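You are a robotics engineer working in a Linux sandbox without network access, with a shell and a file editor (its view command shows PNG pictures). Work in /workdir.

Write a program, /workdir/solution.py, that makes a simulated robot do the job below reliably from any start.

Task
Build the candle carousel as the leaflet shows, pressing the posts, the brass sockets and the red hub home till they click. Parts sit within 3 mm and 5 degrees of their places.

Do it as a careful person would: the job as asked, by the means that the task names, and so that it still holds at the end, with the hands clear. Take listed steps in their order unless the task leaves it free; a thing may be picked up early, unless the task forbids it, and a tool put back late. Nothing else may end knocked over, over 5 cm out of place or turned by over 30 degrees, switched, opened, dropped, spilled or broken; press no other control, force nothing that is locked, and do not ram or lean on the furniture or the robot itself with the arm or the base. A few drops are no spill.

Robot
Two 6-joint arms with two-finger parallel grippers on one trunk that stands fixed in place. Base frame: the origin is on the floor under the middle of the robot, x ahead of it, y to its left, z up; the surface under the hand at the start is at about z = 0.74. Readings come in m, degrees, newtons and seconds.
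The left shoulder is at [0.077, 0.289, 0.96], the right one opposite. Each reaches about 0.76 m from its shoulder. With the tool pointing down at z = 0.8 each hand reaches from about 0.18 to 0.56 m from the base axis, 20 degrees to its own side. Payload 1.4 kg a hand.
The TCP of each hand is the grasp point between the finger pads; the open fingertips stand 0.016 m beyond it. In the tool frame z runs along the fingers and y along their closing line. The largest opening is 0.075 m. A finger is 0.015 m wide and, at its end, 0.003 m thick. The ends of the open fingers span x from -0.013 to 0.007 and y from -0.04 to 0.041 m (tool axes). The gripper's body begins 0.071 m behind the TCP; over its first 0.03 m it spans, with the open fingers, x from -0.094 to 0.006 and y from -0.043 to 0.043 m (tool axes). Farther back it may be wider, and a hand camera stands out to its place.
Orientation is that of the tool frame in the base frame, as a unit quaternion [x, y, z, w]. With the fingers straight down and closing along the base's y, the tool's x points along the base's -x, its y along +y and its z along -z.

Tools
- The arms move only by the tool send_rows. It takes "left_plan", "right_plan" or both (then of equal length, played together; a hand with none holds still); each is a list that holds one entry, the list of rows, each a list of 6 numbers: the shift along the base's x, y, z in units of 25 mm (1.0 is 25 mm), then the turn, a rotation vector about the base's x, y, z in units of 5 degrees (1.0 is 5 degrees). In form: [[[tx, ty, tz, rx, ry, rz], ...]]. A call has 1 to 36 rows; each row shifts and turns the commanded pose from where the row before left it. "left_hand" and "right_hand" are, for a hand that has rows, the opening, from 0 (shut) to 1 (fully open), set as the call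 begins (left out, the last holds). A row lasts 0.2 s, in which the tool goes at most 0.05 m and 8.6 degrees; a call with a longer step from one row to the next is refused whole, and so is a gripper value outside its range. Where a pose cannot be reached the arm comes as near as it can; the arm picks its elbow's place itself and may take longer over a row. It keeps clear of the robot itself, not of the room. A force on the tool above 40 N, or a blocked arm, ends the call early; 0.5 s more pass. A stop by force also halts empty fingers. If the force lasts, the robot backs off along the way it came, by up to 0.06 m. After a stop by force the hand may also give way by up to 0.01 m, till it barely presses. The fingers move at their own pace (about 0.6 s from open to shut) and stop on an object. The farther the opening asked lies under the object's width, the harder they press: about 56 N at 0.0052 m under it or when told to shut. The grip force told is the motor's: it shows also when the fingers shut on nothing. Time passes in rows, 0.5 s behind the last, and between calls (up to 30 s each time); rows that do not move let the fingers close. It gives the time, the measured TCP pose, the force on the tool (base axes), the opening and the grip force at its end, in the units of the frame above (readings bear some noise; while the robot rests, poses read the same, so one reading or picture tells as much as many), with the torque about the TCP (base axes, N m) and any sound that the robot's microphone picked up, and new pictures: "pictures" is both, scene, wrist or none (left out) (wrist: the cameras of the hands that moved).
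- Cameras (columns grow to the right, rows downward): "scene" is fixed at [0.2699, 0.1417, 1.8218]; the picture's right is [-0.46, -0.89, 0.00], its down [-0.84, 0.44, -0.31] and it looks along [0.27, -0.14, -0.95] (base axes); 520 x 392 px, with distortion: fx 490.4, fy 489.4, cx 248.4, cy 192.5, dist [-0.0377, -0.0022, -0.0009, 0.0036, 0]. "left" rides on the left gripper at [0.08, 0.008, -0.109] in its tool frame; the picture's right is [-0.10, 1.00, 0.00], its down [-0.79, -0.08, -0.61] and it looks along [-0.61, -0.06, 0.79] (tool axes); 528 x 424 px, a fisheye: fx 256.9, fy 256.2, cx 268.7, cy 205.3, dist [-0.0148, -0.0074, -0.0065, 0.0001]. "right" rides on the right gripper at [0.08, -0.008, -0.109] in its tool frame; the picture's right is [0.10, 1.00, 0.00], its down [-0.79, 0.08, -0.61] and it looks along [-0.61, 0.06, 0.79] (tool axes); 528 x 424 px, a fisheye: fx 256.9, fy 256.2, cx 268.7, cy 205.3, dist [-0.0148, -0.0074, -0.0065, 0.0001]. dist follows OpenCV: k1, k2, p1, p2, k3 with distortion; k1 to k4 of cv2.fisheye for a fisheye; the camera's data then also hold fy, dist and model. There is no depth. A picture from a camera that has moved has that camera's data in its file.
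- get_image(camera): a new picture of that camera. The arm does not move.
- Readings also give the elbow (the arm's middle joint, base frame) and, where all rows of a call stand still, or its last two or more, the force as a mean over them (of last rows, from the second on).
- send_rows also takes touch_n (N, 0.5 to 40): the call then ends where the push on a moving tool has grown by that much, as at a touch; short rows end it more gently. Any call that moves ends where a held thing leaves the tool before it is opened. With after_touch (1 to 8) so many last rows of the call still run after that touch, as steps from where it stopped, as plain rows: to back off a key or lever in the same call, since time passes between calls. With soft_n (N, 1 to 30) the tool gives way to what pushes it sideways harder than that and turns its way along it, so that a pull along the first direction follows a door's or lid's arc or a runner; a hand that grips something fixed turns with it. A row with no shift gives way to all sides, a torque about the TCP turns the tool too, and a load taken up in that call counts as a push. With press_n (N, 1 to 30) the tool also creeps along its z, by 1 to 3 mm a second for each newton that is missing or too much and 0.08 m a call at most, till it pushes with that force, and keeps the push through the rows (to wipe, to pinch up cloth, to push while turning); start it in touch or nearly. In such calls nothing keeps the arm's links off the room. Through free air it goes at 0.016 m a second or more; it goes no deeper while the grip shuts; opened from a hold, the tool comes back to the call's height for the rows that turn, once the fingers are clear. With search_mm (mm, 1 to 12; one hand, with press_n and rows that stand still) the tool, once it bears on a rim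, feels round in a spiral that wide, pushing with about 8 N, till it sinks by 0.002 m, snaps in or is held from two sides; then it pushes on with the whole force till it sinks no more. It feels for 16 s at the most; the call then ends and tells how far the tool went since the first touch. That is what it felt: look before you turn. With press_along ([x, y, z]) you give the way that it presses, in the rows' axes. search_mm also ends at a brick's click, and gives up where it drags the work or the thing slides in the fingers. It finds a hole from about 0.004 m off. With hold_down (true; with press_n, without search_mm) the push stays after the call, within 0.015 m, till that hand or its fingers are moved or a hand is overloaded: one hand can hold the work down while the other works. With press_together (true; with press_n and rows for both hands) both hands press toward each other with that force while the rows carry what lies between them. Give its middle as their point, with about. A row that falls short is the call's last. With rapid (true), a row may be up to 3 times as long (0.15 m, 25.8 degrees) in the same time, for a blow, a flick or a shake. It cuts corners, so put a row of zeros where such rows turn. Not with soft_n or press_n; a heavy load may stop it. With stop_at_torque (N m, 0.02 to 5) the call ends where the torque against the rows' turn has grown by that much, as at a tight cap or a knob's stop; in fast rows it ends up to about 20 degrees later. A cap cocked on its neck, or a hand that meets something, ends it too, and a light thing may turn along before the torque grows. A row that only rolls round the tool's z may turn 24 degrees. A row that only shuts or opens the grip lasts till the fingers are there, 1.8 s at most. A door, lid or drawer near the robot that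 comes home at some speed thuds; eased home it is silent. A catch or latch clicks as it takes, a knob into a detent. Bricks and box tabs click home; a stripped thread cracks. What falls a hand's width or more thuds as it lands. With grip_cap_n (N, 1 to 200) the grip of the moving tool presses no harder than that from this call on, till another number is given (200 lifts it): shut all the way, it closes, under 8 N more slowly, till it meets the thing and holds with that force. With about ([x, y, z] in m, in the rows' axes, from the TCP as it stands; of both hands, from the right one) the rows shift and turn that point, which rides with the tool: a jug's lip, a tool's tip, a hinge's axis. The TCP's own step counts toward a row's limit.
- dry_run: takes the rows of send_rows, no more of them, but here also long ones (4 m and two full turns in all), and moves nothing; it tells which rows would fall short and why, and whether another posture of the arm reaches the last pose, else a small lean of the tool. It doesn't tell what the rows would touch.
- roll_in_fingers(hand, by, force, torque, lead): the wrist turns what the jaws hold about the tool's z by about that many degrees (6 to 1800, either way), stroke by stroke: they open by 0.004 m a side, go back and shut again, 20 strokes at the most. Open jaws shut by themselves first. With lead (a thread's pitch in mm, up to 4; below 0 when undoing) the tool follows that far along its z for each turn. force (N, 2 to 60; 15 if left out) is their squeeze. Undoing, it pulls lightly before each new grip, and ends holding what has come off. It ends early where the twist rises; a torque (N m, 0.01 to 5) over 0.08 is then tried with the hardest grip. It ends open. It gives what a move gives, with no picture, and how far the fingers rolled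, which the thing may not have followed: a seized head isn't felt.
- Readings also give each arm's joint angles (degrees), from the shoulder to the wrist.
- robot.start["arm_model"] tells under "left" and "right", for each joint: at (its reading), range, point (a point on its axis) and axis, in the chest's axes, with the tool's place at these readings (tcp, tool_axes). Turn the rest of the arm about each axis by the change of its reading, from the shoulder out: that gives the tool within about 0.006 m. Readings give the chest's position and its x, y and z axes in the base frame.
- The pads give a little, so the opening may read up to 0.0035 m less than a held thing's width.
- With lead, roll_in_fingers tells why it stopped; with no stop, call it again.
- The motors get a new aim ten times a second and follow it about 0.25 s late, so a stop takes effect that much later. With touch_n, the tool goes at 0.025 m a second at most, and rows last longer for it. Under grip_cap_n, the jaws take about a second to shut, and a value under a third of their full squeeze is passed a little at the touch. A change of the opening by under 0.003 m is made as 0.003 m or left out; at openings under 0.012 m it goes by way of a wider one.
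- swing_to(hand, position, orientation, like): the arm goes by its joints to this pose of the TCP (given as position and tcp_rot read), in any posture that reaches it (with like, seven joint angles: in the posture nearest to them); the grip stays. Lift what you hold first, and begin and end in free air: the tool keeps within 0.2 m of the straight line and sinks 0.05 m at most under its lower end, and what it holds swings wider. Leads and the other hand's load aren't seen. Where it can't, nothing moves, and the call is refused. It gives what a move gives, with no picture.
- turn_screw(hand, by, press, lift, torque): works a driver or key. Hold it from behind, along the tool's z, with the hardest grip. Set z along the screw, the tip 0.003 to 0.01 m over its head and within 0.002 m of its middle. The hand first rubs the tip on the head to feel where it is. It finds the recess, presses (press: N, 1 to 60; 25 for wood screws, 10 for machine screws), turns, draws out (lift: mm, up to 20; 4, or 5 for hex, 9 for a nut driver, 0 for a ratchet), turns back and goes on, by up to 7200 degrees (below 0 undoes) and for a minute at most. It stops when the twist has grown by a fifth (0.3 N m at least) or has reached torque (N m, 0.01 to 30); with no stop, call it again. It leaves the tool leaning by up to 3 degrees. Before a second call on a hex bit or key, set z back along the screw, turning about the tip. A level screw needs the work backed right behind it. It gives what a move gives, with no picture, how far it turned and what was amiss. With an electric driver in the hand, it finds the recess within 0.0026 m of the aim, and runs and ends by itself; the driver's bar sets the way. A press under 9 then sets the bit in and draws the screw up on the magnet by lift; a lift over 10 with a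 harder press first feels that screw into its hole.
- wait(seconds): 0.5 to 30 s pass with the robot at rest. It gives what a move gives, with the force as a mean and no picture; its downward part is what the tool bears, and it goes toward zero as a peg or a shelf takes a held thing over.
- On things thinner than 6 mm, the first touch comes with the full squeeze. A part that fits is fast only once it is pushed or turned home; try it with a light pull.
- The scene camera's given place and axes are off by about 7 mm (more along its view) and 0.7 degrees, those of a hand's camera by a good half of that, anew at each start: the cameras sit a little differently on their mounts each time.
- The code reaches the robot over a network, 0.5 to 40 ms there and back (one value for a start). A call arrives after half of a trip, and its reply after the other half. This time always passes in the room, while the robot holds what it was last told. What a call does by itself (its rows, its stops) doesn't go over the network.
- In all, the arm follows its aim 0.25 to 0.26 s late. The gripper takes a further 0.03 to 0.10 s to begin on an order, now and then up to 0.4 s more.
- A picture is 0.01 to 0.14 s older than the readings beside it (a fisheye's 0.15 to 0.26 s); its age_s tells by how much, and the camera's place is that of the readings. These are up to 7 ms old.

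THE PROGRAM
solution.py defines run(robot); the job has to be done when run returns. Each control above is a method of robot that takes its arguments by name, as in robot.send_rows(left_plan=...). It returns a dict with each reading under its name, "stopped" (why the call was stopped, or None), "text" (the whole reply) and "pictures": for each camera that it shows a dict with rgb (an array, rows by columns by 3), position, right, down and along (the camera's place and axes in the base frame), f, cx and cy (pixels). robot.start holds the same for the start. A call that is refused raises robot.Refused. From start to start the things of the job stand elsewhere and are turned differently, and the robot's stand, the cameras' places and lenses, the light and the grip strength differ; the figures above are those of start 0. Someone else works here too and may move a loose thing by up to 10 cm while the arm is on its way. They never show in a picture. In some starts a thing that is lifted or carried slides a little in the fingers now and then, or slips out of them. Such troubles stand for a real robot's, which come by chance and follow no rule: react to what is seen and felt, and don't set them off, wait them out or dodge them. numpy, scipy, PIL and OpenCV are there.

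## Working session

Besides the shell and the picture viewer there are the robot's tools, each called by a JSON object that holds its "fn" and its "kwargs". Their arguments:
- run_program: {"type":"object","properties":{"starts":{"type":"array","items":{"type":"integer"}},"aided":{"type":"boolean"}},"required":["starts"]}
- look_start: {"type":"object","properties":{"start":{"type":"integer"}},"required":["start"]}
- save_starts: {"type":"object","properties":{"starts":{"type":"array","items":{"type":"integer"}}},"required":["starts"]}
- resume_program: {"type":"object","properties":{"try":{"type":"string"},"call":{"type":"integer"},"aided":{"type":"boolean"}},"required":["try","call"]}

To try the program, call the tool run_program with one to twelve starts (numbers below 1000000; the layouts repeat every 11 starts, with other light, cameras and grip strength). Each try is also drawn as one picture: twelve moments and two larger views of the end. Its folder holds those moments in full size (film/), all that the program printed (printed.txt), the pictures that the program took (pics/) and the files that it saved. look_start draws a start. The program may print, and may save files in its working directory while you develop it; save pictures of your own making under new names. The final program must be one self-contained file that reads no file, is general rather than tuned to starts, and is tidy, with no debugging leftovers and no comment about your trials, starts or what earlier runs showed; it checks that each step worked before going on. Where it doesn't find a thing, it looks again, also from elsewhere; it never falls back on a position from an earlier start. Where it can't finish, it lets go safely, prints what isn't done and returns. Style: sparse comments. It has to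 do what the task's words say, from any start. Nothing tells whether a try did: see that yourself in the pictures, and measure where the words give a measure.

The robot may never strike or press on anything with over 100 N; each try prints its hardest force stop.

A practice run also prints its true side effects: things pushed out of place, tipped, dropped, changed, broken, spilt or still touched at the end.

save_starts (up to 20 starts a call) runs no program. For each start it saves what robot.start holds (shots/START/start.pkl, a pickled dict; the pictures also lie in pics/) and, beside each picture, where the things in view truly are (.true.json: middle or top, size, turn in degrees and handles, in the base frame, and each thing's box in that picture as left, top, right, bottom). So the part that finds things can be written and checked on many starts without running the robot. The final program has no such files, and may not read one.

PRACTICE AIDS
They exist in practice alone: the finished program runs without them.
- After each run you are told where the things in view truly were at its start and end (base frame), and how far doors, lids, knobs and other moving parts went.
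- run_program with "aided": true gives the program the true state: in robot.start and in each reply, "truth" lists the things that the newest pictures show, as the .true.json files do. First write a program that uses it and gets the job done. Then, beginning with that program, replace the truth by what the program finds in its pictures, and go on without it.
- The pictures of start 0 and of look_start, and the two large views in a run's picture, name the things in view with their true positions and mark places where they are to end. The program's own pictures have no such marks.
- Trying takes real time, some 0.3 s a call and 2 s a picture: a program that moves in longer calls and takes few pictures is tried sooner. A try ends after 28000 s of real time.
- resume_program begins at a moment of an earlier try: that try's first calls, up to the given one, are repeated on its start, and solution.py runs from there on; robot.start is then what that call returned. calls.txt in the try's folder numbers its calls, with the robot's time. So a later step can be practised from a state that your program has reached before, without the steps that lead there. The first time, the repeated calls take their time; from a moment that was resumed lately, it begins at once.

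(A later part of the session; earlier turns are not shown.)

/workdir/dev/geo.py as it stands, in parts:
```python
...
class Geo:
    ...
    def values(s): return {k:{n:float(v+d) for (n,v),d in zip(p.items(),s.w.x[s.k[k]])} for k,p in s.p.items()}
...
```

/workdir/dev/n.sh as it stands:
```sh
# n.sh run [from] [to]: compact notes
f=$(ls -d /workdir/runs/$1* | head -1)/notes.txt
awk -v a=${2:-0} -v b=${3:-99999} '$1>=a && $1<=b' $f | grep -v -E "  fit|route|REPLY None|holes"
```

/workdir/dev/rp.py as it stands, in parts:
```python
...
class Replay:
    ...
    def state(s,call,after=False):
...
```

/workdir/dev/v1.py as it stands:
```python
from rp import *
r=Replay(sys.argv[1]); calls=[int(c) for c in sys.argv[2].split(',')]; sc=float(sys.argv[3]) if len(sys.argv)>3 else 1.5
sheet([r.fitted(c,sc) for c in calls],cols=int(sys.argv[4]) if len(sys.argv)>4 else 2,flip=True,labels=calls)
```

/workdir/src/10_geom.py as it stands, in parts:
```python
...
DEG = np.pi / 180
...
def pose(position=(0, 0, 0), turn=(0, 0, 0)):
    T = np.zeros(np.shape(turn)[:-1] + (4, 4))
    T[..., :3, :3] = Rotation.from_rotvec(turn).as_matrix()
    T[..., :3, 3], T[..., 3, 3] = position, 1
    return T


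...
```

{"fn": "run_program", "kwargs": {"starts": [52,53,48,49,50,51], "aided": true}}

```text
start 52: the program ran to its end; ended at 1240 s after 759 calls; force stops 0; side effects: none; picture: runs/027_start52/film.png
truly, at the start (base frame, m): carousel base middle [0.53, -0.028, 0.765], turned -91.0 degrees; turntable middle [0.554, 0.179, 0.825], turned -92.0 degrees; fir tree middle [0.505, -0.203, 0.785], turned 7.0 degrees; small candle middle [0.571, -0.321, 0.782], turned 7.0 degrees; fir tree middle [0.511, -0.253, 0.785], turned 7.0 degrees; small candle middle [0.577, -0.37, 0.782], turned 7.0 degrees; fir tree middle [0.517, -0.302, 0.785], turned 7.0 degrees; small candle middle [0.583, -0.42, 0.782], turned 7.0 degrees; cross bar middle [0.395, -0.323, 0.746], turned -90.0 degrees; vane middle [0.362, 0.387, 0.766], turned 10.0 degrees; vane middle [0.37, 0.342, 0.766], turned 10.0 degrees; vane middle [0.378, 0.298, 0.766], turned 10.0 degrees; vane middle [0.385, 0.254, 0.766], turned 10.0 degrees; vane middle [0.393, 0.209, 0.766], turned 10.0 degrees; vane middle [0.401, 0.165, 0.766], turned 10.0 degrees; turned post middle [0.56, -0.222, 0.828], turned 7.0 degrees
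truly, at the end (base frame, m): carousel base middle [0.469, -0.027, 0.765], turned -94.0 degrees; turntable middle [0.469, -0.027, 0.853], turned -150.0 degrees; fir tree middle [0.451, 0.005, 0.802], turned -71.0 degrees; small candle middle [0.571, -0.321, 0.782], turned 7.0 degrees; fir tree middle [0.506, -0.027, 0.802], turned -91.0 degrees; small candle middle [0.577, -0.37, 0.782], turned 7.0 degrees; fir tree middle [0.45, -0.059, 0.802], turned 29.0 degrees; small candle middle [0.583, -0.42, 0.782], turned 7.0 degrees; cross bar middle [0.469, -0.027, 0.9], turned -94.0 degrees; vane middle [0.362, 0.387, 0.766], turned 10.0 degrees; vane middle [0.37, 0.342, 0.766], turned 10.0 degrees; vane middle [0.378, 0.298, 0.766], turned 10.0 degrees; vane middle [0.385, 0.254, 0.766], turned 10.0 degrees; vane middle [0.393, 0.209, 0.766], turned 10.0 degrees; vane middle [0.401, 0.165, 0.766], turned 10.0 degrees; turned post middle [0.464, -0.105, 0.83], turned 22.0 degrees
Gave up: the right arm cannot reach that far
Not fitted: socket, socket, socket, candle, candle, candle, hub, vane, vane, vane, vane, vane, vane
cpu 298 calls 759

start 53: the program ran to its end; ended at 1689 s after 1015 calls; force stops 0; side effects: none; picture: runs/027_start53/film.png
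truly, at the start (base frame, m): carousel base middle [0.529, -0.039, 0.765], turned -96.0 degrees; turntable middle [0.543, 0.188, 0.825], turned -84.0 degrees; fir tree middle [0.541, -0.223, 0.785], turned 8.0 degrees; small candle middle [0.611, -0.339, 0.782], turned 8.0 degrees; fir tree middle [0.548, -0.272, 0.785], turned 8.0 degrees; small candle middle [0.618, -0.388, 0.782], turned 8.0 degrees; fir tree middle [0.556, -0.322, 0.785], turned 8.0 degrees; small candle middle [0.625, -0.438, 0.782], turned 8.0 degrees; cross bar middle [0.426, -0.305, 0.746], turned -106.0 degrees; vane middle [0.423, 0.361, 0.766], turned -28.0 degrees; vane middle [0.403, 0.321, 0.766], turned -28.0 degrees; vane middle [0.382, 0.281, 0.766], turned -28.0 degrees; vane middle [0.361, 0.241, 0.766], turned -28.0 degrees; vane middle [0.34, 0.201, 0.766], turned -28.0 degrees; vane middle [0.319, 0.161, 0.766], turned -28.0 degrees; turned post middle [0.596, -0.24, 0.828], turned 8.0 degrees
truly, at the end (base frame, m): carousel base middle [0.462, -0.02, 0.765], turned -95.0 degrees; turntable middle [0.462, -0.02, 0.853], turned 36.0 degrees; fir tree middle [0.483, -0.05, 0.802], turned 115.0 degrees; small candle middle [0.551, -0.029, 0.804], turned 91.0 degrees; fir tree middle [0.425, -0.024, 0.802], turned 70.0 degrees; small candle middle [0.417, 0.059, 0.804], turned 53.0 degrees; fir tree middle [0.477, 0.014, 0.802], turned 6.0 degrees; small candle middle [0.403, -0.088, 0.804], turned 43.0 degrees; cross bar middle [0.462, -0.02, 0.9], turned -95.0 degrees; vane middle [0.509, -0.068, 0.947], turned -46.0 degrees; vane middle [0.527, -0.003, 0.947], turned 15.0 degrees; vane middle [0.48, 0.045, 0.947], turned 74.0 degrees; vane middle [0.414, 0.028, 0.947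], turned 134.0 degrees; vane middle [0.444, -0.085, 0.947], turned -106.0 degrees; vane middle [0.396, -0.037, 0.947], turned -166.0 degrees; turned post middle [0.454, -0.097, 0.83], turned 30.0 degrees
The carousel is built.
cpu 226 calls 1015

start 48: the program ran to its end; ended at 1607 s after 993 calls; force stops 0; side effects: none; picture: runs/027_start48/film.png
truly, at the start (base frame, m): carousel base middle [0.471, -0.027, 0.765], turned -90.0 degrees; turntable middle [0.576, 0.164, 0.825], turned -87.0 degrees; fir tree middle [0.565, -0.228, 0.785], turned 0.0 degrees; small candle middle [0.618, -0.352, 0.782], turned 0.0 degrees; fir tree middle [0.565, -0.278, 0.785], turned 0.0 degrees; small candle middle [0.618, -0.402, 0.782], turned 0.0 degrees; fir tree middle [0.566, -0.328, 0.785], turned 0.0 degrees; small candle middle [0.618, -0.452, 0.782], turned 0.0 degrees; cross bar middle [0.402, -0.26, 0.746], turned -110.0 degrees; vane middle [0.397, 0.414, 0.766], turned 5.0 degrees; vane middle [0.401, 0.369, 0.766], turned 5.0 degrees; vane middle [0.405, 0.324, 0.766], turned 5.0 degrees; vane middle [0.408, 0.279, 0.766], turned 5.0 degrees; vane middle [0.412, 0.235, 0.766], turned 5.0 degrees; vane middle [0.416, 0.19, 0.766], turned 5.0 degrees; turned post middle [0.617, -0.252, 0.828], turned 0.0 degrees
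truly, at the end (base frame, m): carousel base middle [0.471, -0.027, 0.765], turned -90.0 degrees; turntable middle [0.471, -0.027, 0.853], turned 142.0 degrees; fir tree middle [0.494, 0.002, 0.802], turned -115.0 degrees; small candle middle [0.561, -0.028, 0.804], turned 84.0 degrees; fir tree middle [0.485, -0.062, 0.802], turned -166.0 degrees; small candle middle [0.419, 0.047, 0.804], turned 45.0 degrees; fir tree middle [0.434, -0.022, 0.802], turned -53.0 degrees; small candle middle [0.419, -0.101, 0.804], turned 45.0 degrees; cross bar middle [0.471, -0.027, 0.9], turned -90.0 degrees; vane middle [0.517, -0.076, 0.947], turned -47.0 degrees; vane middle [0.536, -0.012, 0.947], turned 13.0 degrees; vane middle [0.49, 0.037, 0.947], turned 73.0 degrees; vane middle [0.425, 0.021, 0.947], turned 133.0 degrees; vane middle [0.406, -0.043, 0.947], turned -167.0 degrees; vane middle [0.452, -0.092, 0.947], turned -107.0 degrees; turned post middle [0.47, -0.105, 0.83], turned 20.0 degrees
The carousel is built.
cpu 211 calls 993

start 49: the program ran to its end; ended at 1677 s after 1036 calls; force stops 0; side effects: none; picture: runs/027_start49/film.png
truly, at the start (base frame, m): carousel base middle [0.499, -0.036, 0.765], turned -95.0 degrees; turntable middle [0.577, 0.193, 0.825], turned -90.0 degrees; fir tree middle [0.539, -0.228, 0.785], turned 2.0 degrees; small candle middle [0.595, -0.351, 0.782], turned 2.0 degrees; fir tree middle [0.541, -0.278, 0.785], turned 2.0 degrees; small candle middle [0.597, -0.401, 0.782], turned 2.0 degrees; fir tree middle [0.542, -0.328, 0.785], turned 2.0 degrees; small candle middle [0.598, -0.451, 0.782], turned 2.0 degrees; cross bar middle [0.397, -0.307, 0.746], turned -71.0 degrees; vane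 middle [0.455, 0.365, 0.766], turned -28.0 degrees; vane middle [0.434, 0.326, 0.766], turned -28.0 degrees; vane middle [0.413, 0.286, 0.766], turned -28.0 degrees; vane middle [0.392, 0.246, 0.766], turned -28.0 degrees; vane middle [0.371, 0.206, 0.766], turned -28.0 degrees; vane middle [0.349, 0.167, 0.766], turned -28.0 degrees; turned post middle [0.592, -0.251, 0.828], turned 2.0 degrees
truly, at the end (base frame, m): carousel base middle [0.459, -0.022, 0.765], turned -95.0 degrees; turntable middle [0.46, -0.022, 0.853], turned -2.0 degrees; fir tree middle [0.458, -0.059, 0.802], turned 65.0 degrees; small candle middle [0.549, -0.03, 0.804], turned 86.0 degrees; fir tree middle [0.428, -0.003, 0.802], turned -14.0 degrees; small candle middle [0.414, 0.056, 0.804], turned 46.0 degrees; fir tree middle [0.492, -0.005, 0.802], turned -18.0 degrees; small candle middle [0.402, -0.091, 0.804], turned 48.0 degrees; cross bar middle [0.46, -0.023, 0.9], turned 85.0 degrees; vane middle [0.503, -0.073, 0.947], turned -49.0 degrees; vane middle [0.526, -0.01, 0.947], turned 11.0 degrees; vane middle [0.482, 0.041, 0.947], turned 71.0 degrees; vane middle [0.416, 0.029, 0.947], turned 131.0 degrees; vane middle [0.393, -0.035, 0.947], turned -169.0 degrees; vane middle [0.437, -0.086, 0.947], turned -109.0 degrees; turned post middle [0.452, -0.1, 0.83], turned 22.0 degrees
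The carousel is built.
cpu 215 calls 1036

start 50: the program ran to its end; ended at 1702 s after 1024 calls; force stops 0; side effects: none; picture: runs/027_start50/film.png
truly, at the start (base frame, m): carousel base middle [0.464, -0.04, 0.765], turned -84.0 degrees; turntable middle [0.586, 0.194, 0.825], turned -92.0 degrees; fir tree middle [0.517, -0.234, 0.785], turned 8.0 degrees; small candle middle [0.585, -0.351, 0.782], turned 8.0 degrees; fir tree middle [0.523, -0.284, 0.785], turned 8.0 degrees; small candle middle [0.592, -0.401, 0.782], turned 8.0 degrees; fir tree middle [0.53, -0.333, 0.785], turned 8.0 degrees; small candle middle [0.598, -0.45, 0.782], turned 8.0 degrees; cross bar middle [0.397, -0.315, 0.746], turned -78.0 degrees; vane middle [0.388, 0.38, 0.766], turned 6.0 degrees; vane middle [0.393, 0.336, 0.766], turned 6.0 degrees; vane middle [0.398, 0.291, 0.766], turned 6.0 degrees; vane middle [0.403, 0.246, 0.766], turned 6.0 degrees; vane middle [0.409, 0.201, 0.766], turned 6.0 degrees; vane middle [0.414, 0.157, 0.766], turned 6.0 degrees; turned post middle [0.571, -0.252, 0.828], turned 8.0 degrees
truly, at the end (base frame, m): carousel base middle [0.469, -0.017, 0.765], turned -78.0 degrees; turntable middle [0.469, -0.017, 0.853], turned 40.0 degrees; fir tree middle [0.493, -0.045, 0.802], turned 142.0 degrees; small candle middle [0.556, 0.002, 0.804], turned 105.0 degrees; fir tree middle [0.432, -0.023, 0.802], turned 127.0 degrees; small candle middle [0.402, 0.045, 0.804], turned 62.0 degrees; fir tree middle [0.481, 0.018, 0.802], turned -20.0 degrees; small candle middle [0.432, -0.1, 0.804], turned 53.0 degrees; cross bar middle [0.469, -0.017, 0.9], turned 102.0 degrees; vane middle [0.517, -0.064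, 0.947], turned -44.0 degrees; vane middle [0.533, 0.002, 0.947], turned 16.0 degrees; vane middle [0.485, 0.048, 0.947], turned 76.0 degrees; vane middle [0.42, 0.03, 0.947], turned 136.0 degrees; vane middle [0.404, -0.035, 0.947], turned -164.0 degrees; vane middle [0.453, -0.082, 0.947], turned -104.0 degrees; turned post middle [0.484, -0.093, 0.83], turned 29.0 degrees
The carousel is built.
cpu 244 calls 1024

start 51: the program ran to its end; ended at 1628 s after 1010 calls; force stops 0; side effects: none; picture: runs/027_start51/film.png
truly, at the start (base frame, m): carousel base middle [0.493, -0.041, 0.765], turned -95.0 degrees; turntable middle [0.595, 0.155, 0.825], turned -90.0 degrees; fir tree middle [0.559, -0.237, 0.785], turned -9.0 degrees; small candle middle [0.592, -0.369, 0.782], turned -9.0 degrees; fir tree middle [0.551, -0.287, 0.785], turned -9.0 degrees; small candle middle [0.584, -0.418, 0.782], turned -9.0 degrees; fir tree middle [0.544, -0.336, 0.785], turned -9.0 degrees; small candle middle [0.577, -0.468, 0.782], turned -9.0 degrees; cross bar middle [0.365, -0.303, 0.746], turned -75.0 degrees; vane middle [0.481, 0.386, 0.766], turned -6.0 degrees; vane middle [0.477, 0.341, 0.766], turned -6.0 degrees; vane middle [0.472, 0.297, 0.766], turned -6.0 degrees; vane middle [0.468, 0.252, 0.766], turned -6.0 degrees; vane middle [0.463, 0.207, 0.766], turned -6.0 degrees; vane middle [0.458, 0.162, 0.766], turned -6.0 degrees; turned post middle [0.606, -0.27, 0.828], turned -9.0 degrees
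truly, at the end (base frame, m): carousel base middle [0.463, -0.019, 0.765], turned -94.0 degrees; turntable middle [0.463, -0.019, 0.853], turned 33.0 degrees; fir tree middle [0.483, -0.05, 0.802], turned 112.0 degrees; small candle middle [0.553, -0.025, 0.804], turned 78.0 degrees; fir tree middle [0.426, -0.021, 0.802], turned 0.0 degrees; small candle middle [0.415, 0.057, 0.804], turned 39.0 degrees; fir tree middle [0.479, 0.014, 0.802], turned -39.0 degrees; small candle middle [0.407, -0.089, 0.804], turned 41.0 degrees; cross bar middle [0.463, -0.018, 0.9], turned 87.0 degrees; vane middle [0.509, -0.068, 0.947], turned -47.0 degrees; vane middle [0.528, -0.004, 0.947], turned 13.0 degrees; vane middle [0.483, 0.045, 0.947], turned 73.0 degrees; vane middle [0.417, 0.03, 0.947], turned 133.0 degrees; vane middle [0.397, -0.034, 0.947], turned -167.0 degrees; vane middle [0.443, -0.083, 0.947], turned -107.0 degrees; turned post middle [0.458, -0.097, 0.83], turned 16.0 degrees
The carousel is built.
cpu 224 calls 1010
```

```bash
cd /workdir/dev; for s in 48 49 50 51 53; do echo == $s; grep -E "TROUBLE|REPLY [^N]|shifted|turn over|discovered" ../runs/027_start$s/notes.txt | cut -c1-170; done; echo; sh n.sh 027_start52 330 760 | grep -v "^[0-9]* guess " | cut -c1-190 | head -120
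```

```text
== 48
963 shifted base 0.237 0.675
== 49
493 shifted candle 0.573 0.909
== 50
1014 discovered False 0 table [484.6 -46.3 774.4] [0.01 -0.00 1.00]
1018 discovered True 0.165 turntable [484.2 -46.2 773.7] [0.01 -0.01 1.00]
== 51
498 shifted candle 0.269 0.772
501 shifted candle 0.581 0.913
== 53
91 shifted post 0.617 0.7
96 shifted post 0.489 0.782
689 TROUBLE the left arm fell short: the arm would meet the robot's body

336 grip miss [0.85 -0.15 0.11 0.10 0.02 0.01]
338 width 0.025
340 in hand [-0.10 0.31 0.74 0.11 0.22 -0.02] 0.889
340 aim [15.7]
340 watch 2.7 93 2428
341 withdraw [-1.0 3.2 2.1]
348 hover [1.8 -0.4 -5.9 0.2 -0.4 -0.1] 2.08
350 hover [0.1 0.2 -5.3 0.2 0.1 -0.1] 0.473
350 aligned [0.28 0.31 0.70 0.52 -0.48 -0.08] -4.58
351 dip [0.8 0.7 14.4 1.4 -1.9 -0.1]
354 hover [1.1 -1.1 -4.7 0.1 -0.1 -0.2] 1.79
359 hover [1.1 -1.5 -4.0 0.2 -0.1 -0.2] 1.96
363 hover [-0.3 -0.2 -4.6 0.5 0.4 -0.1] 0.267
363 aligned [0.11 0.07 0.70 0.74 -0.03 -0.09] -3.85
364 dip [0.1 0.2 4.0 0.9 -0.3 -0.1]
365 down [-0.92 1.03 -0.22 -0.22 -0.14 0.23]
365 seated [-0.92 1.03 -0.22 -0.22 -0.14 0.23] [-0.20 0.15 0.52 -0.00 0.16 0.10]
370 placed bar [0.01 0.18 -0.04 0.16 -0.04 0.11] 0.841 [464.4 -7.3 890.8]
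370 STEP 7 socket cpu 83 wall 580
370 plan socket 5 10.8 8.97
370 withdraw [-4.5 -10.2 27.9]
380 grip miss [-0.29 0.41 -0.00 0.20 -0.32 -0.14]
382 width 0.0192
383 REPLY stopped in row 8 (right hand): the held thing left the tool; the commanded pose is now the measured one {'stopped in row 8 (right hand)': 'the held thing left the tool; the command
383 TROUBLE stopped in row 8 (right hand): the held thing left the tool; the commanded pose is now the measured one
390 withdraw [-5.7 -6.2 5.3]
394 guesses 133 [0.62 0.6 0.58 0.57 0.56 0.53 0.51 0.5 0.5 0.49]
394 discovered True 15 tray [533.1 -330.3 758.2] [0.04 0.00 1.00]
394 plan socket 5 10.7 8.98
394 withdraw [-0.0 0.0 10.0]
410 grip miss [-1.00 -0.14 -0.97 -0.37 -0.25 -0.38]
412 width 0.0189
414 in hand [-0.09 0.04 -0.24 0.05 0.80 -0.03] 0.817
414 aim [10.4]
414 watch 2.17 21 2134
416 withdraw [-7.4 0.5 18.6]
425 shifted base 0.227 0.79
425 hover [8.9 -5.1 -8.9 -0.4 0.5 0.0] 12.4
428 shifted base 0.144 0.726
428 hover [-14.7 2.3 -9.5 -0.1 0.4 -0.2] 12.2
432 shifted base 0.236 0.794
432 hover [11.2 0.9 -3.2 0.5 -0.1 0.5] 12.3
435 shifted base 0.134 0.729
435 hover [-15.1 2.7 -11.0 0.4 0.3 0.2] 12.4
439 shifted base 0.206 0.794
439 hover [10.5 -0.6 -3.2 0.0 -0.3 0.4] 11.6
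441 aligned [-1.6 1.9 0.7 0.6 -0.3 0.2] -8.76
442 dip [0.2 2.7 1.1 0.7 -0.5 0.2]
443 wiggle [-0.24 1.50 0.62 0.36 -0.44 0.16]
444 push 19 [567.4 -17.9 794.0] False
444 pushed [-0.56 1.30 0.60 0.31 -0.42 0.22]
447 shifted base 0.151 0.739
448 shifted base 0.211 0.799
448 shifted socket 0.147 0.493
448 shifted socket 0.493 0.589
448 hover [-2.7 14.1 -20.0 40.2 -6.8 -0.8] 20.1
453 shifted base 0.157 0.751
453 shifted socket 0.496 0.751
453 hover [-33.0 6.5 -72.6 -4.7 -1.0 1.1] 19.4
457 shifted base 0.248 0.836
457 shifted socket 0.241 0.713
457 hover [-25.3 -27.0 -80.3 -40.0 11.1 3.0] 26.9
462 shifted base 0.308 0.756
462 hover [-12.2 10.4 -5.4 0.8 -1.3 -1.4] 15.1
466 shifted base 0.248 0.796
466 hover [4.4 -6.2 -1.3 0.1 -0.0 -0.5] 7.77
468 aligned [-2.1 -0.9 0.7 0.0 0.2 0.0] -6.44
469 dip [-0.2 -0.2 6.6 0.2 -0.3 0.0]
474 placed socket [0.05 0.39 0.92 -0.32 -0.03 0.00] 0.396 [560.9 -20.0 760.7]
474 plan socket 5 9.83 8.97
474 withdraw [7.1 -3.2 6.2]
479 shifted base 0.431 0.641
481 TROUBLE the socket is not in its place
486 withdraw [14.1 -6.6 12.5]
489 shifted base 0.227 0.783
490 shifted hub 0.591 0.921
490 guesses 143 [0.76 0.74 0.7 0.68 0.67 0.66 0.64 0.64 0.63 0.62]
490 discovered True 19.7 table [565.6 -47.1 773.0] [0.08 0.73 0.67]
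490 withdraw [9.4 19.0 21.2]
493 shifted base 0.601 0.776
493 shifted hub 0.341 0.877
494 shifted base 0.441 0.797
495 guesses 136 [0.84 0.82 0.79 0.79 0.77 0.73 0.7 0.69 0.67 0.65]
495 discovered True 6.46 table [565.0 -35.5 772.6] [0.04 -0.68 0.73]
495 plan socket 36 4 8.07
514 grip miss [1.0 0.9 -1.7 -1.5 0.9 -0.3]
516 width 0
519 TROUBLE the socket is not where it was
524 withdraw [18.4 -11.2 33.7]
528 guesses 139 [0.62 0.62 0.6 0.59 0.58 0.57 0.57 0.56 0.56 0.55]
528 discovered True 41.9 table [545.1 -32.6 769.8] [-0.47 -0.60 0.65]
528 withdraw [5.4 -14.7 12.5]
534 guesses 131 [0.43 0.43 0.42 0.41 0.4 0.4 0.4 0.39 0.39 0.38]
534 discovered True 12.4 table [544.6 -31.1 770.3] [-0.48 -0.55 0.69]
534 plan socket 23 3.9 6.86
546 grip miss [-0.17 0.46 0.86 -1.05 -0.76 -0.52]
548 width 0.0192
550 in hand [0.17 0.36 0.16 0.98 0.19 0.07] 0.87
550 aim [-1000.0]
550 aim [7.3]
550 watch 3.02 39 0
550 withdraw [-9.0 -26.4 11.1]
557 hover [-0.34 -1.36 -0.68 -1.38 -0.89 0.43] 1.36
560 hover [-0.2 3.1 -6.8 0.1 -0.1 0.2] 4.42
565 hover [-2.7 -1.9 -9.7 -1.3 0.5 0.1] 1.07
572 aligned [0.37 0.43 0.70 -0.70 -0.65 0.14] -8.25
573 dip [1.2 -0.1 2.9 -1.0 -0.8 0.1]
577 hover [-0.0 3.4 -1.3 0.7 -0.5 0.4] 3.6
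580 hover [-0.5 0.9 -4.5 -0.3 -0.5 0.3] 1.75
583 hover [-3.0 -0.5 -4.5 -0.5 -0.0 0.3] 1.46
588 hover [-0.9 -1.6 -5.3 -1.0 -0.6 0.2] 1.42
593 hover [-0.2 -0.5 -0.3 -1.6 -0.6 0.3] 0.637
595 aligned [0.4 2.1 0.7 0.3 -1.1 0.2] -6.34
596 dip [0.4 0.9 1.8 -0.1 -1.2 0.2]
600 hover [2.6 4.6 -0.7 1.4 -0.9 0.2] 4.89
603 hover [1.9 0.7 -5.0 -0.2 -0.7 0.0] 3.71
608 hover [-1.3 0.1 -3.8 0.1 0.2 0.0] 0.267
608 aligned [-0.01 0.55 0.70 0.19 -0.15 0.04] -3.13
609 dip [0.7 0.1 2.8 0.0 -0.4 0.0]
613 hover [0.51 -1.25 -0.66 -1.21 0.10 0.12] 1.41
```

View /workdir/runs/027_start53/film.png

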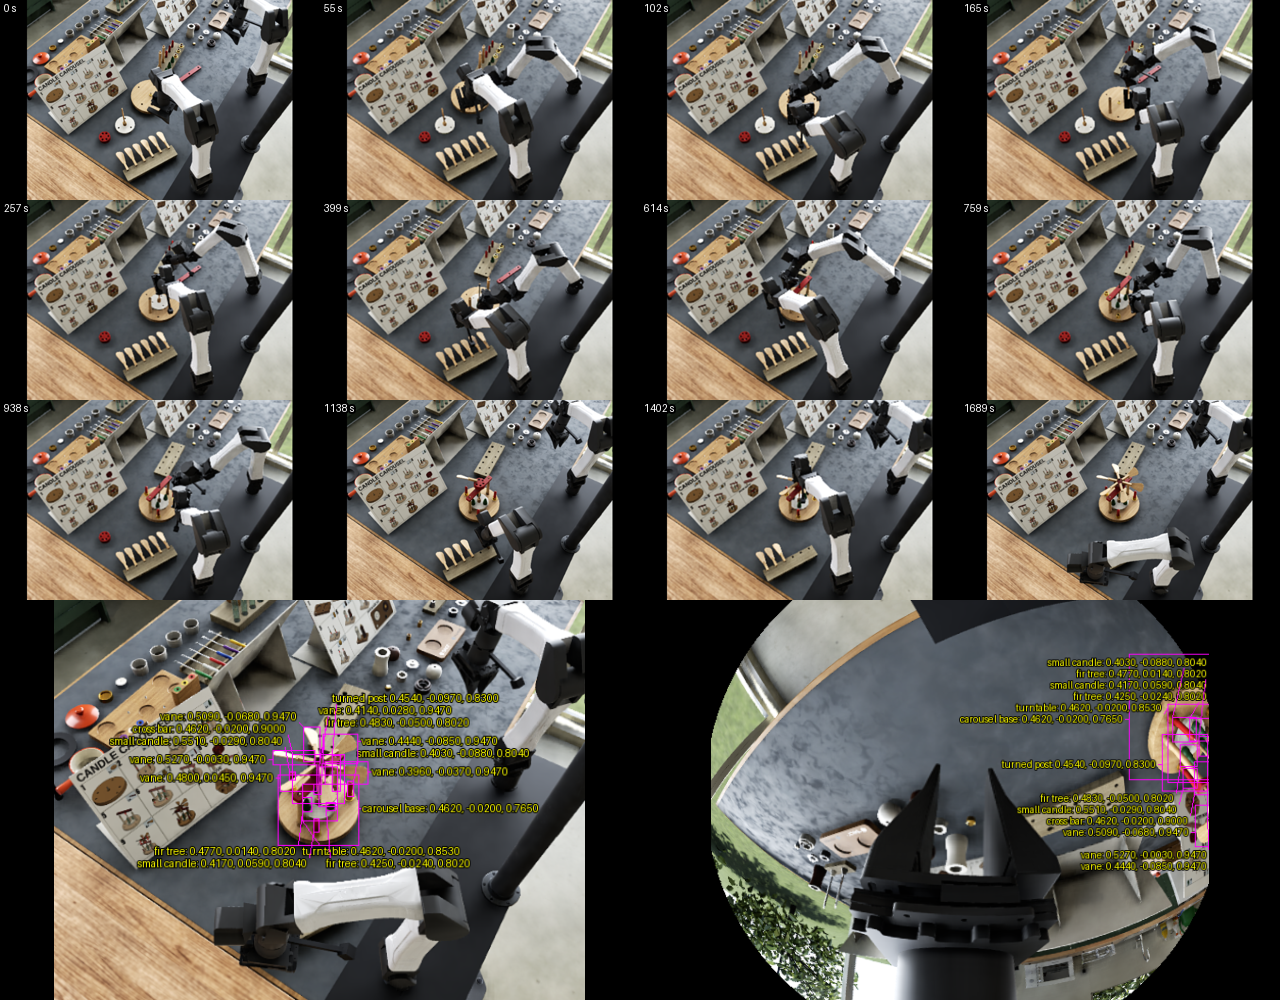

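```bash
cd /workdir/dev; export OMP_NUM_THREADS=1; awk '$1>=383 && $1<=428' ../runs/027_start52/notes.txt | grep -v " guess " | cut -c1-200; grep " guess " ../runs/027_start52/notes.txt | head -4; cat t24.py | head -30
```

```text
383 REPLY stopped in row 8 (right hand): the held thing left the tool; the commanded pose is now the measured one {'stopped in row 8 (right hand)': 'the held thing left the tool; the commanded pose is
383 TROUBLE stopped in row 8 (right hand): the held thing left the tool; the commanded pose is now the measured one
388   fit scene base:0.87/68 turn:0.61/50 bar:0.74/75 post:0.79/5 post:0.64/4 tree:0.89/14 tree:0.37/7 tree:0.85/13 s4.9
388   fit scene tray:0.84/58 cand:0.92/6 cand:0.92/0 cand:0.84/5 s1.1
388   fit scene rack:0.91/67 vane:0.89/28 vane:0.89/28 vane:0.88/27 vane:0.88/27 vane:0.88/27 vane:0.86/27 s1.6
388   fit scene hub:0.86/57 s1.6
389   fit left base:0.92/53 turn:0.80/136 bar:0.87/144 post:0.80/41 post:0.87/42 tree:0.82/29 tree:0.49/22 tree:0.87/27 s4.1
389   fit left tray:0.89/16 s0.6
389   fit left rack:0.81/20 vane:0.87/41 vane:0.85/42 vane:0.86/37 vane:0.84/34 vane:0.83/29 vane:0.67/33 s1.6
389   fit left hub:0.71/67 s1.0
390   fit right base:0.92/6 s0.4
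390   fit right tray:0.90/100 cand:0.92/42 cand:0.90/33 cand:0.90/42 sock:0.80/47 sock:0.74/40 s2.5
390 withdraw [-5.7 -6.2 5.3]
392   fit scene base:0.84/69 turn:0.58/52 bar:0.75/75 post:0.77/6 post:0.68/4 tree:0.88/15 tree:0.32/7 tree:0.84/13 s0.9
392   fit scene tray:0.84/60 cand:0.88/6 cand:0.89/4 cand:0.89/7 s0.6
392   fit scene rack:0.91/67 vane:0.89/28 vane:0.88/28 vane:0.88/27 vane:0.88/27 vane:0.88/27 vane:0.86/27 s0.4
392   fit scene hub:0.88/57 s0.8
393   fit left base:0.92/52 turn:0.79/136 bar:0.86/145 post:0.81/41 post:0.87/42 tree:0.82/28 tree:0.46/22 tree:0.87/26 s0.9
393   fit left tray:0.86/16 s0.2
393   fit left rack:0.79/21 vane:0.87/41 vane:0.85/42 vane:0.85/37 vane:0.83/34 vane:0.83/29 vane:0.69/32 s1.0
393   fit left hub:0.73/67 s0.5
394   fit right base:0.92/8 s0.1
394   fit right tray:0.90/98 cand:0.92/48 cand:0.91/36 cand:0.90/40 sock:0.79/51 sock:0.80/40 s1.5
394 guesses 133 [0.62 0.6 0.58 0.57 0.56 0.53 0.51 0.5 0.5 0.49]
394 discovered True 15 tray [533.1 -330.3 758.2] [0.04 0.00 1.00]
394 plan socket 5 10.7 8.98
394 withdraw [-0.0 0.0 10.0]
397 route 2 0 1
399   fit right tray:0.91/98 cand:0.91/34 cand:0.91/43 cand:0.89/39 sock:0.77/53 sock:0.76/48 sock:0.75/40 s2.7
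401   fit right tray:0.89/99 cand:0.92/15 cand:0.92/47 cand:0.89/27 sock:0.82/56 sock:0.84/51 sock:0.74/40 s3.4
403   fit right tray:0.89/88 cand:0.90/2 cand:0.92/46 cand:0.90/14 sock:0.82/56 sock:0.88/51 sock:0.78/42 s1.2
410 grip miss [-1.00 -0.14 -0.97 -0.37 -0.25 -0.38]
412 width 0.0189
414   fit right sock:0.82/53 s0.6
414 in hand [-0.09 0.04 -0.24 0.05 0.80 -0.03] 0.817
414 aim [10.4]
414 watch 2.17 21 2134
414 route 3 0 5
416 withdraw [-7.4 0.5 18.6]
417 route 3 0 6
420   fit right base:0.90/70 turn:0.65/274 bar:0.71/64 post:0.80/61 tree:0.71/35 tree:0.91/86 tree:0.90/78 s4.8
420   fit right sock:0.88/52 s0.9
422   fit right base:0.87/63 turn:0.58/282 bar:0.52/26 post:0.87/58 post:0.84/19 tree:0.56/38 tree:0.91/93 tree:0.90/92 s3.0
422   fit right sock:0.87/65 s0.4
424   fit right base:0.88/60 turn:0.57/275 bar:0.70/18 post:0.87/55 post:0.73/0 tree:0.49/37 tree:0.92/88 tree:0.90/89 s2.9
424   fit right sock:0.87/72 s0.3
425   fit left base:0.25/72 turn:0.20/178 bar:0.64/63 post:0.16/85 post:0.21/59 tree:0.02/25 tree:0.08/44 tree:0.06/24 s3.5
425   fit left base:0.87/81 turn:0.80/193 bar:0.62/72 post:0.86/91 post:0.87/64 tree:0.57/17 tree:0.82/36 tree:0.46/18 s3.0
425 shifted base 0.227 0.79
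425   fit left sock:0.14/28 s0.8
425   fit left sock:0.25/31 s1.8
425   fit left sock:0.16/22 s0.4
425   fit left sock:0.24/36 s1.7
425   fit left sock:0.38/10 s1.7
425   fit left sock:0.26/31 s0.9
425   fit left sock:0.23/20 s0.7
425   fit left sock:0.23/39 s1.2
425 hover [8.9 -5.1 -8.9 -0.4 0.5 0.0] 12.4
428   fit right base:0.06/59 turn:0.15/269 bar:0.16/17 post:0.20/53 post:0.21/10 tree:0.14/40 tree:0.15/88 tree:0.15/88 s3.0
428   fit right base:0.89/73 turn:0.58/278 bar:0.73/31 post:0.84/55 tree:0.51/33 tree:0.91/83 tree:0.89/84 s2.1
428 shifted base 0.144 0.726
428   fit right sock:0.88/74 s0.2
428 hover [-14.7 2.3 -9.5 -0.1 0.4 -0.2] 12.2
394 guess tray [533.1 -330.3 758.2] [0.04 0.00 1.00] [0.75 0.00 0.90] [56.2 0.0 7.0] 15
394 guess base [553.4 -8.1 763.6] [0.03 0.00 1.00] [0.00 0.00 0.11] [0.0 0.0 12.6] -6.97
394 guess table [525.7 -319.4 769.0] [0.05 -0.97 -0.22] [0.48 0.00 0.81] [60.3 0.0 9.2] 2.98
394 guess table [535.9 -326.9 768.9] [-0.92 -0.34 -0.19] [0.51 0.00 0.81] [51.8 0.0 10.3] 4.66
# jumps in truth positions of things (by name order), to spot outside moves
import sys,pickle,glob,numpy as np
np.set_printoptions(precision=3,suppress=True,linewidth=200)
for d in sorted(glob.glob('/workdir/runs/'+sys.argv[1]+'*')):
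    log=pickle.load(open(d+'/log.pkl','rb'))
    last={}
    for i,(n,k,rep) in enumerate(log):
        for t in rep.get('truth') or []:
            if t['name'] in sys.argv[2].split(','):
                c=np.array(t['centre']); nm=t['name']
                if nm in last and (np.linalg.norm(c-last[nm][0])>float(sys.argv[3])*1e-3 or abs((t['yaw']-last[nm][1]+180)%360-180)>float(sys.argv[4])):
                    print(d[-11:],nm,last[nm][2],i,last[nm][0],c,last[nm][1],t['yaw'],t.get('tilt'))
                last[nm]=c,t['yaw'],i
```

```bash
cd /workdir/dev; export OMP_NUM_THREADS=1; python3 t24.py 027_start52 "carousel base" 1 1; cat > /tmp/t.py <<'EOF'
from rp import *
R=Replay('027_start52'); j=R.job
for c in (348,369,389,393,420,424,425,428,432):
    R.state(c); print(c,R.files.get(c,('',))[0],'L',j.arms['left'].q/DEG,'R',j.arms['right'].q/DEG, 'base',j.base.pose()[:3,3]*1000, [ (t['centre'],t['yaw']) for t in R.L[c][2].get('truth',[]) if t['name']=='carousel base'])
    for a in j.arms.values(): print('    ',a.side,j.world.x[a.offsets]/DEG,j.world.x[a.sags]/DEG,j.world.x[a.scatter]/DEG, j.world.x[a.camera.k]*U)
for c in range(413,420): print(c,R.L[c][0],list(R.L[c][1]),R.L[c][2].get('left_contact_force'),R.L[c][2].get('left_joint angles'))
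EOF
PYTHONPATH=.:$PYTHONPATH python3 /tmp/t.py; python3 v1.py 027_start52 393,424,425,428 1
```

```text
027_start52 carousel base 30 31 [ 0.53  -0.028  0.765] [ 0.469 -0.027  0.765] -91.0 -94.0 0
348 left L [ 55.48  16.78  79.27  71.68 133.01  79.3 ] R [ 26.96  43.57  48.19  78.01  68.21 -57.7 ] base [462.91  -9.03 738.6 ] [([0.469, -0.027, 0.765], -94.0)]
     left [-3.2   0.48  0.18  4.86 -0.22  1.85] [-0.   -0.03 -0.01  0.17  0.11  0.  ] [-0. -0.  0. -0. -0. -0.] [-3.7  -0.4   2.33  0.1  -0.2  -0.29]
     right [ 2.93 -0.51  0.27 -2.68  0.76  0.16] [-0.    0.01 -0.04 -0.02  0.13  0.  ] [0.01 0.02 0.03 0.04 0.06 0.04] [ 0.22 -1.35 10.93 -0.22  0.74 -0.39]
369 right L [ 55.62  16.98  78.91  71.82 133.09  79.4 ] R [ 26.76  43.35  52.42  73.76  68.21 -57.59] base [462.38  -8.31 738.26] [([0.469, -0.027, 0.765], -94.0)]
     left [-3.33  0.59  0.24  5.16 -0.35  1.85] [-0.   -0.03 -0.01  0.05  0.17  0.  ] [-0.06  0.1   0.05  0.08  0.08 -0.14] [-3.81 -0.17  2.56 -0.14 -0.16 -0.15]
     right [ 3.03 -0.45  0.25 -2.7   0.78  0.17] [-0.    0.01 -0.04 -0.02  0.12  0.  ] [ 0.    0.02  0.   -0.    0.04 -0.04] [ 0.26 -1.32 11.05 -0.19  0.72 -0.41]
389 left L [ 55.57  17.    78.58  71.78 133.21  79.3 ] R [ -6.38  29.76 115.86  -7.02  89.79  -0.6 ] base [462.78  -7.72 738.36] [([0.469, -0.027, 0.765], -94.0)]
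     left [-3.34  0.57  0.25  5.17 -0.36  1.84] [-0.   -0.03 -0.01  0.06  0.19  0.  ] [-0.09  0.08  0.03  0.07  0.07 -0.13] [-3.77 -0.18  2.75 -0.15 -0.18 -0.14]
     right [ 3.02 -0.5   0.25 -2.71  0.77  0.17] [-0.    0.01 -0.04  0.    0.13  0.  ] [-0.01  0.   -0.01 -0.01 -0.09  0.09] [ 0.33 -1.35 11.1  -0.18  0.7  -0.43]
393 left L [ 55.58  16.99  78.57  71.77 133.22  79.3 ] R [ -7.22  27.84 117.2   -6.99  89.21  -1.4 ] base [462.79  -7.73 738.41] [([0.469, -0.027, 0.765], -94.0)]
     left [-3.37  0.56  0.25  5.22 -0.37  1.8 ] [-0.   -0.03 -0.01  0.05  0.21  0.  ] [-0.06  0.15  0.08  0.14  0.05 -0.23] [-3.73 -0.17  2.78 -0.18 -0.19 -0.14]
     right [ 3.03 -0.5   0.25 -2.69  0.76  0.2 ] [-0.    0.01 -0.04 -0.01  0.13  0.  ] [-0.    0.02 -0.03 -0.08 -0.05  0.08] [ 0.36 -1.38 11.17 -0.19  0.69 -0.46]
420 right L [ 18.6   65.12  33.39  48.77  63.5  -46.3 ] R [ 19.7   62.84  47.51  44.89  52.21 -49.  ] base [462.94  -7.6  738.37] [([0.469, -0.027, 0.765], -94.0)]
     left [-3.38  0.58  0.23  5.22 -0.37  1.79] [-0.   -0.03 -0.01  0.05  0.2   0.  ] [-0.  0.  0.  0.  0. -0.] [-3.7  -0.18  2.76 -0.17 -0.21 -0.13]
     right [ 3.02 -0.47  0.25 -2.69  0.76  0.21] [-0.    0.01 -0.05 -0.02  0.14  0.  ] [-0. -0. -0.  0. -0.  0.] [ 0.37 -1.43 11.2  -0.19  0.68 -0.46]
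424 right L [ 18.55  65.13  33.33  48.82  63.41 -46.3 ] R [ 19.58  60.06  60.23  33.85  51.69 -48.19] base [463.49  -7.   738.3 ] [([0.469, -0.027, 0.765], -94.0)]
     left [-3.43  0.59  0.23  5.2  -0.34  1.79] [-0.   -0.03 -0.01  0.06  0.2   0.  ] [ 0.  0.  0.  0.  0. -0.] [-3.64 -0.01  2.76 -0.17 -0.24 -0.13]
     right [ 3.06 -0.34  0.1  -2.69  0.76  0.28] [-0.    0.01 -0.04 -0.01  0.15  0.  ] [ 0.08  0.03 -0.02  0.    0.17 -0.05] [ 0.23 -1.25 11.2  -0.17  0.74 -0.49]
425 left L [ 18.55  65.13  33.33  48.82  63.41 -46.3 ] R [ 19.58  60.06  60.23  33.85  51.69 -48.19] base [463.55  -6.94 738.24] [([0.469, -0.027, 0.765], -94.0)]
     left [-3.44  0.6   0.23  5.19 -0.34  1.8 ] [-0.   -0.03 -0.01  0.07  0.2   0.  ] [-0.  0.  0.  0.  0. -0.] [-3.64  0.01  2.75 -0.16 -0.24 -0.12]
     right [ 3.06 -0.29  0.09 -2.7   0.75  0.28] [-0.    0.   -0.04 -0.02  0.14  0.  ] [ 0.15 -0.06 -0.03 -0.02  0.17 -0.15] [ 0.23 -1.23 11.19 -0.16  0.74 -0.5 ]
428 right L [ 18.52  65.2   33.18  48.88  63.4  -46.3 ] R [ 18.86  63.01  54.09  37.79  51.31 -49.4 ] base [476.42 -10.59 738.43] [([0.469, -0.027, 0.765], -94.0)]
     left [-3.42  0.6   0.16  5.17 -0.35  1.76] [-0.   -0.02 -0.02  0.08  0.13  0.  ] [ 0.01  0.06  0.01 -0.07  0.04 -0.09] [-3.68  0.07  2.69 -0.13 -0.23 -0.1 ]
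     right [ 3.   -0.32  0.1  -2.7   0.75  0.28] [-0.    0.   -0.04 -0.01  0.13  0.  ] [ 0.   -0.01 -0.   -0.    0.09 -0.05] [ 0.22 -1.31 11.21 -0.17  0.75 -0.49]
432 left L [ 18.51  65.23  33.12  48.9   63.4  -46.3 ] R [ 19.5   59.96  61.47  33.59  51.9  -48.2 ] base [464.28  -8.33 738.4 ] [([0.469, -0.027, 0.765], -94.0)]
     left [-3.42  0.62  0.14  5.17 -0.36  1.77] [-0.   -0.02 -0.02  0.09  0.13  0.  ] [ 0.03  0.06  0.01 -0.06  0.03 -0.09] [-3.67  0.08  2.73 -0.13 -0.24 -0.08]
     right [ 2.99 -0.3   0.09 -2.71  0.74  0.26] [-0.    0.   -0.04 -0.02  0.13  0.  ] [-0.06 -0.03 -0.04 -0.08  0.06 -0.09] [ 0.23 -1.29 11.18 -0.17  0.74 -0.49]
413 send_rows ['right_plan'] [0.3, -0.3, -0.1] [55.6, 16.8, 0.0, 78.4, 71.7, 133.1, 79.2]
414 get_image ['camera'] None None
415 send_rows ['left_plan'] [-9.7, 2.2, -3.8] [21.8, 45.8, 0.0, 48.1, 54.2, 68.7, -35.5]
416 send_rows ['left_plan'] [-8.9, 1.8, -1.4] [18.7, 65.1, 0.0, 34.3, 48.7, 63.6, -46.2]
417 send_rows ['right_plan'] [-9.0, 2.1, -1.0] [18.7, 65.0, 0.0, 33.5, 48.7, 63.5, -46.2]
418 send_rows ['right_plan'] [-8.6, 1.8, -1.2] [18.6, 65.1, 0.0, 33.5, 48.8, 63.5, -46.3]
419 send_rows ['right_plan'] [-8.0, 2.1, -1.3] [18.6, 65.1, 0.0, 33.4, 48.8, 63.5, -46.3]
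```

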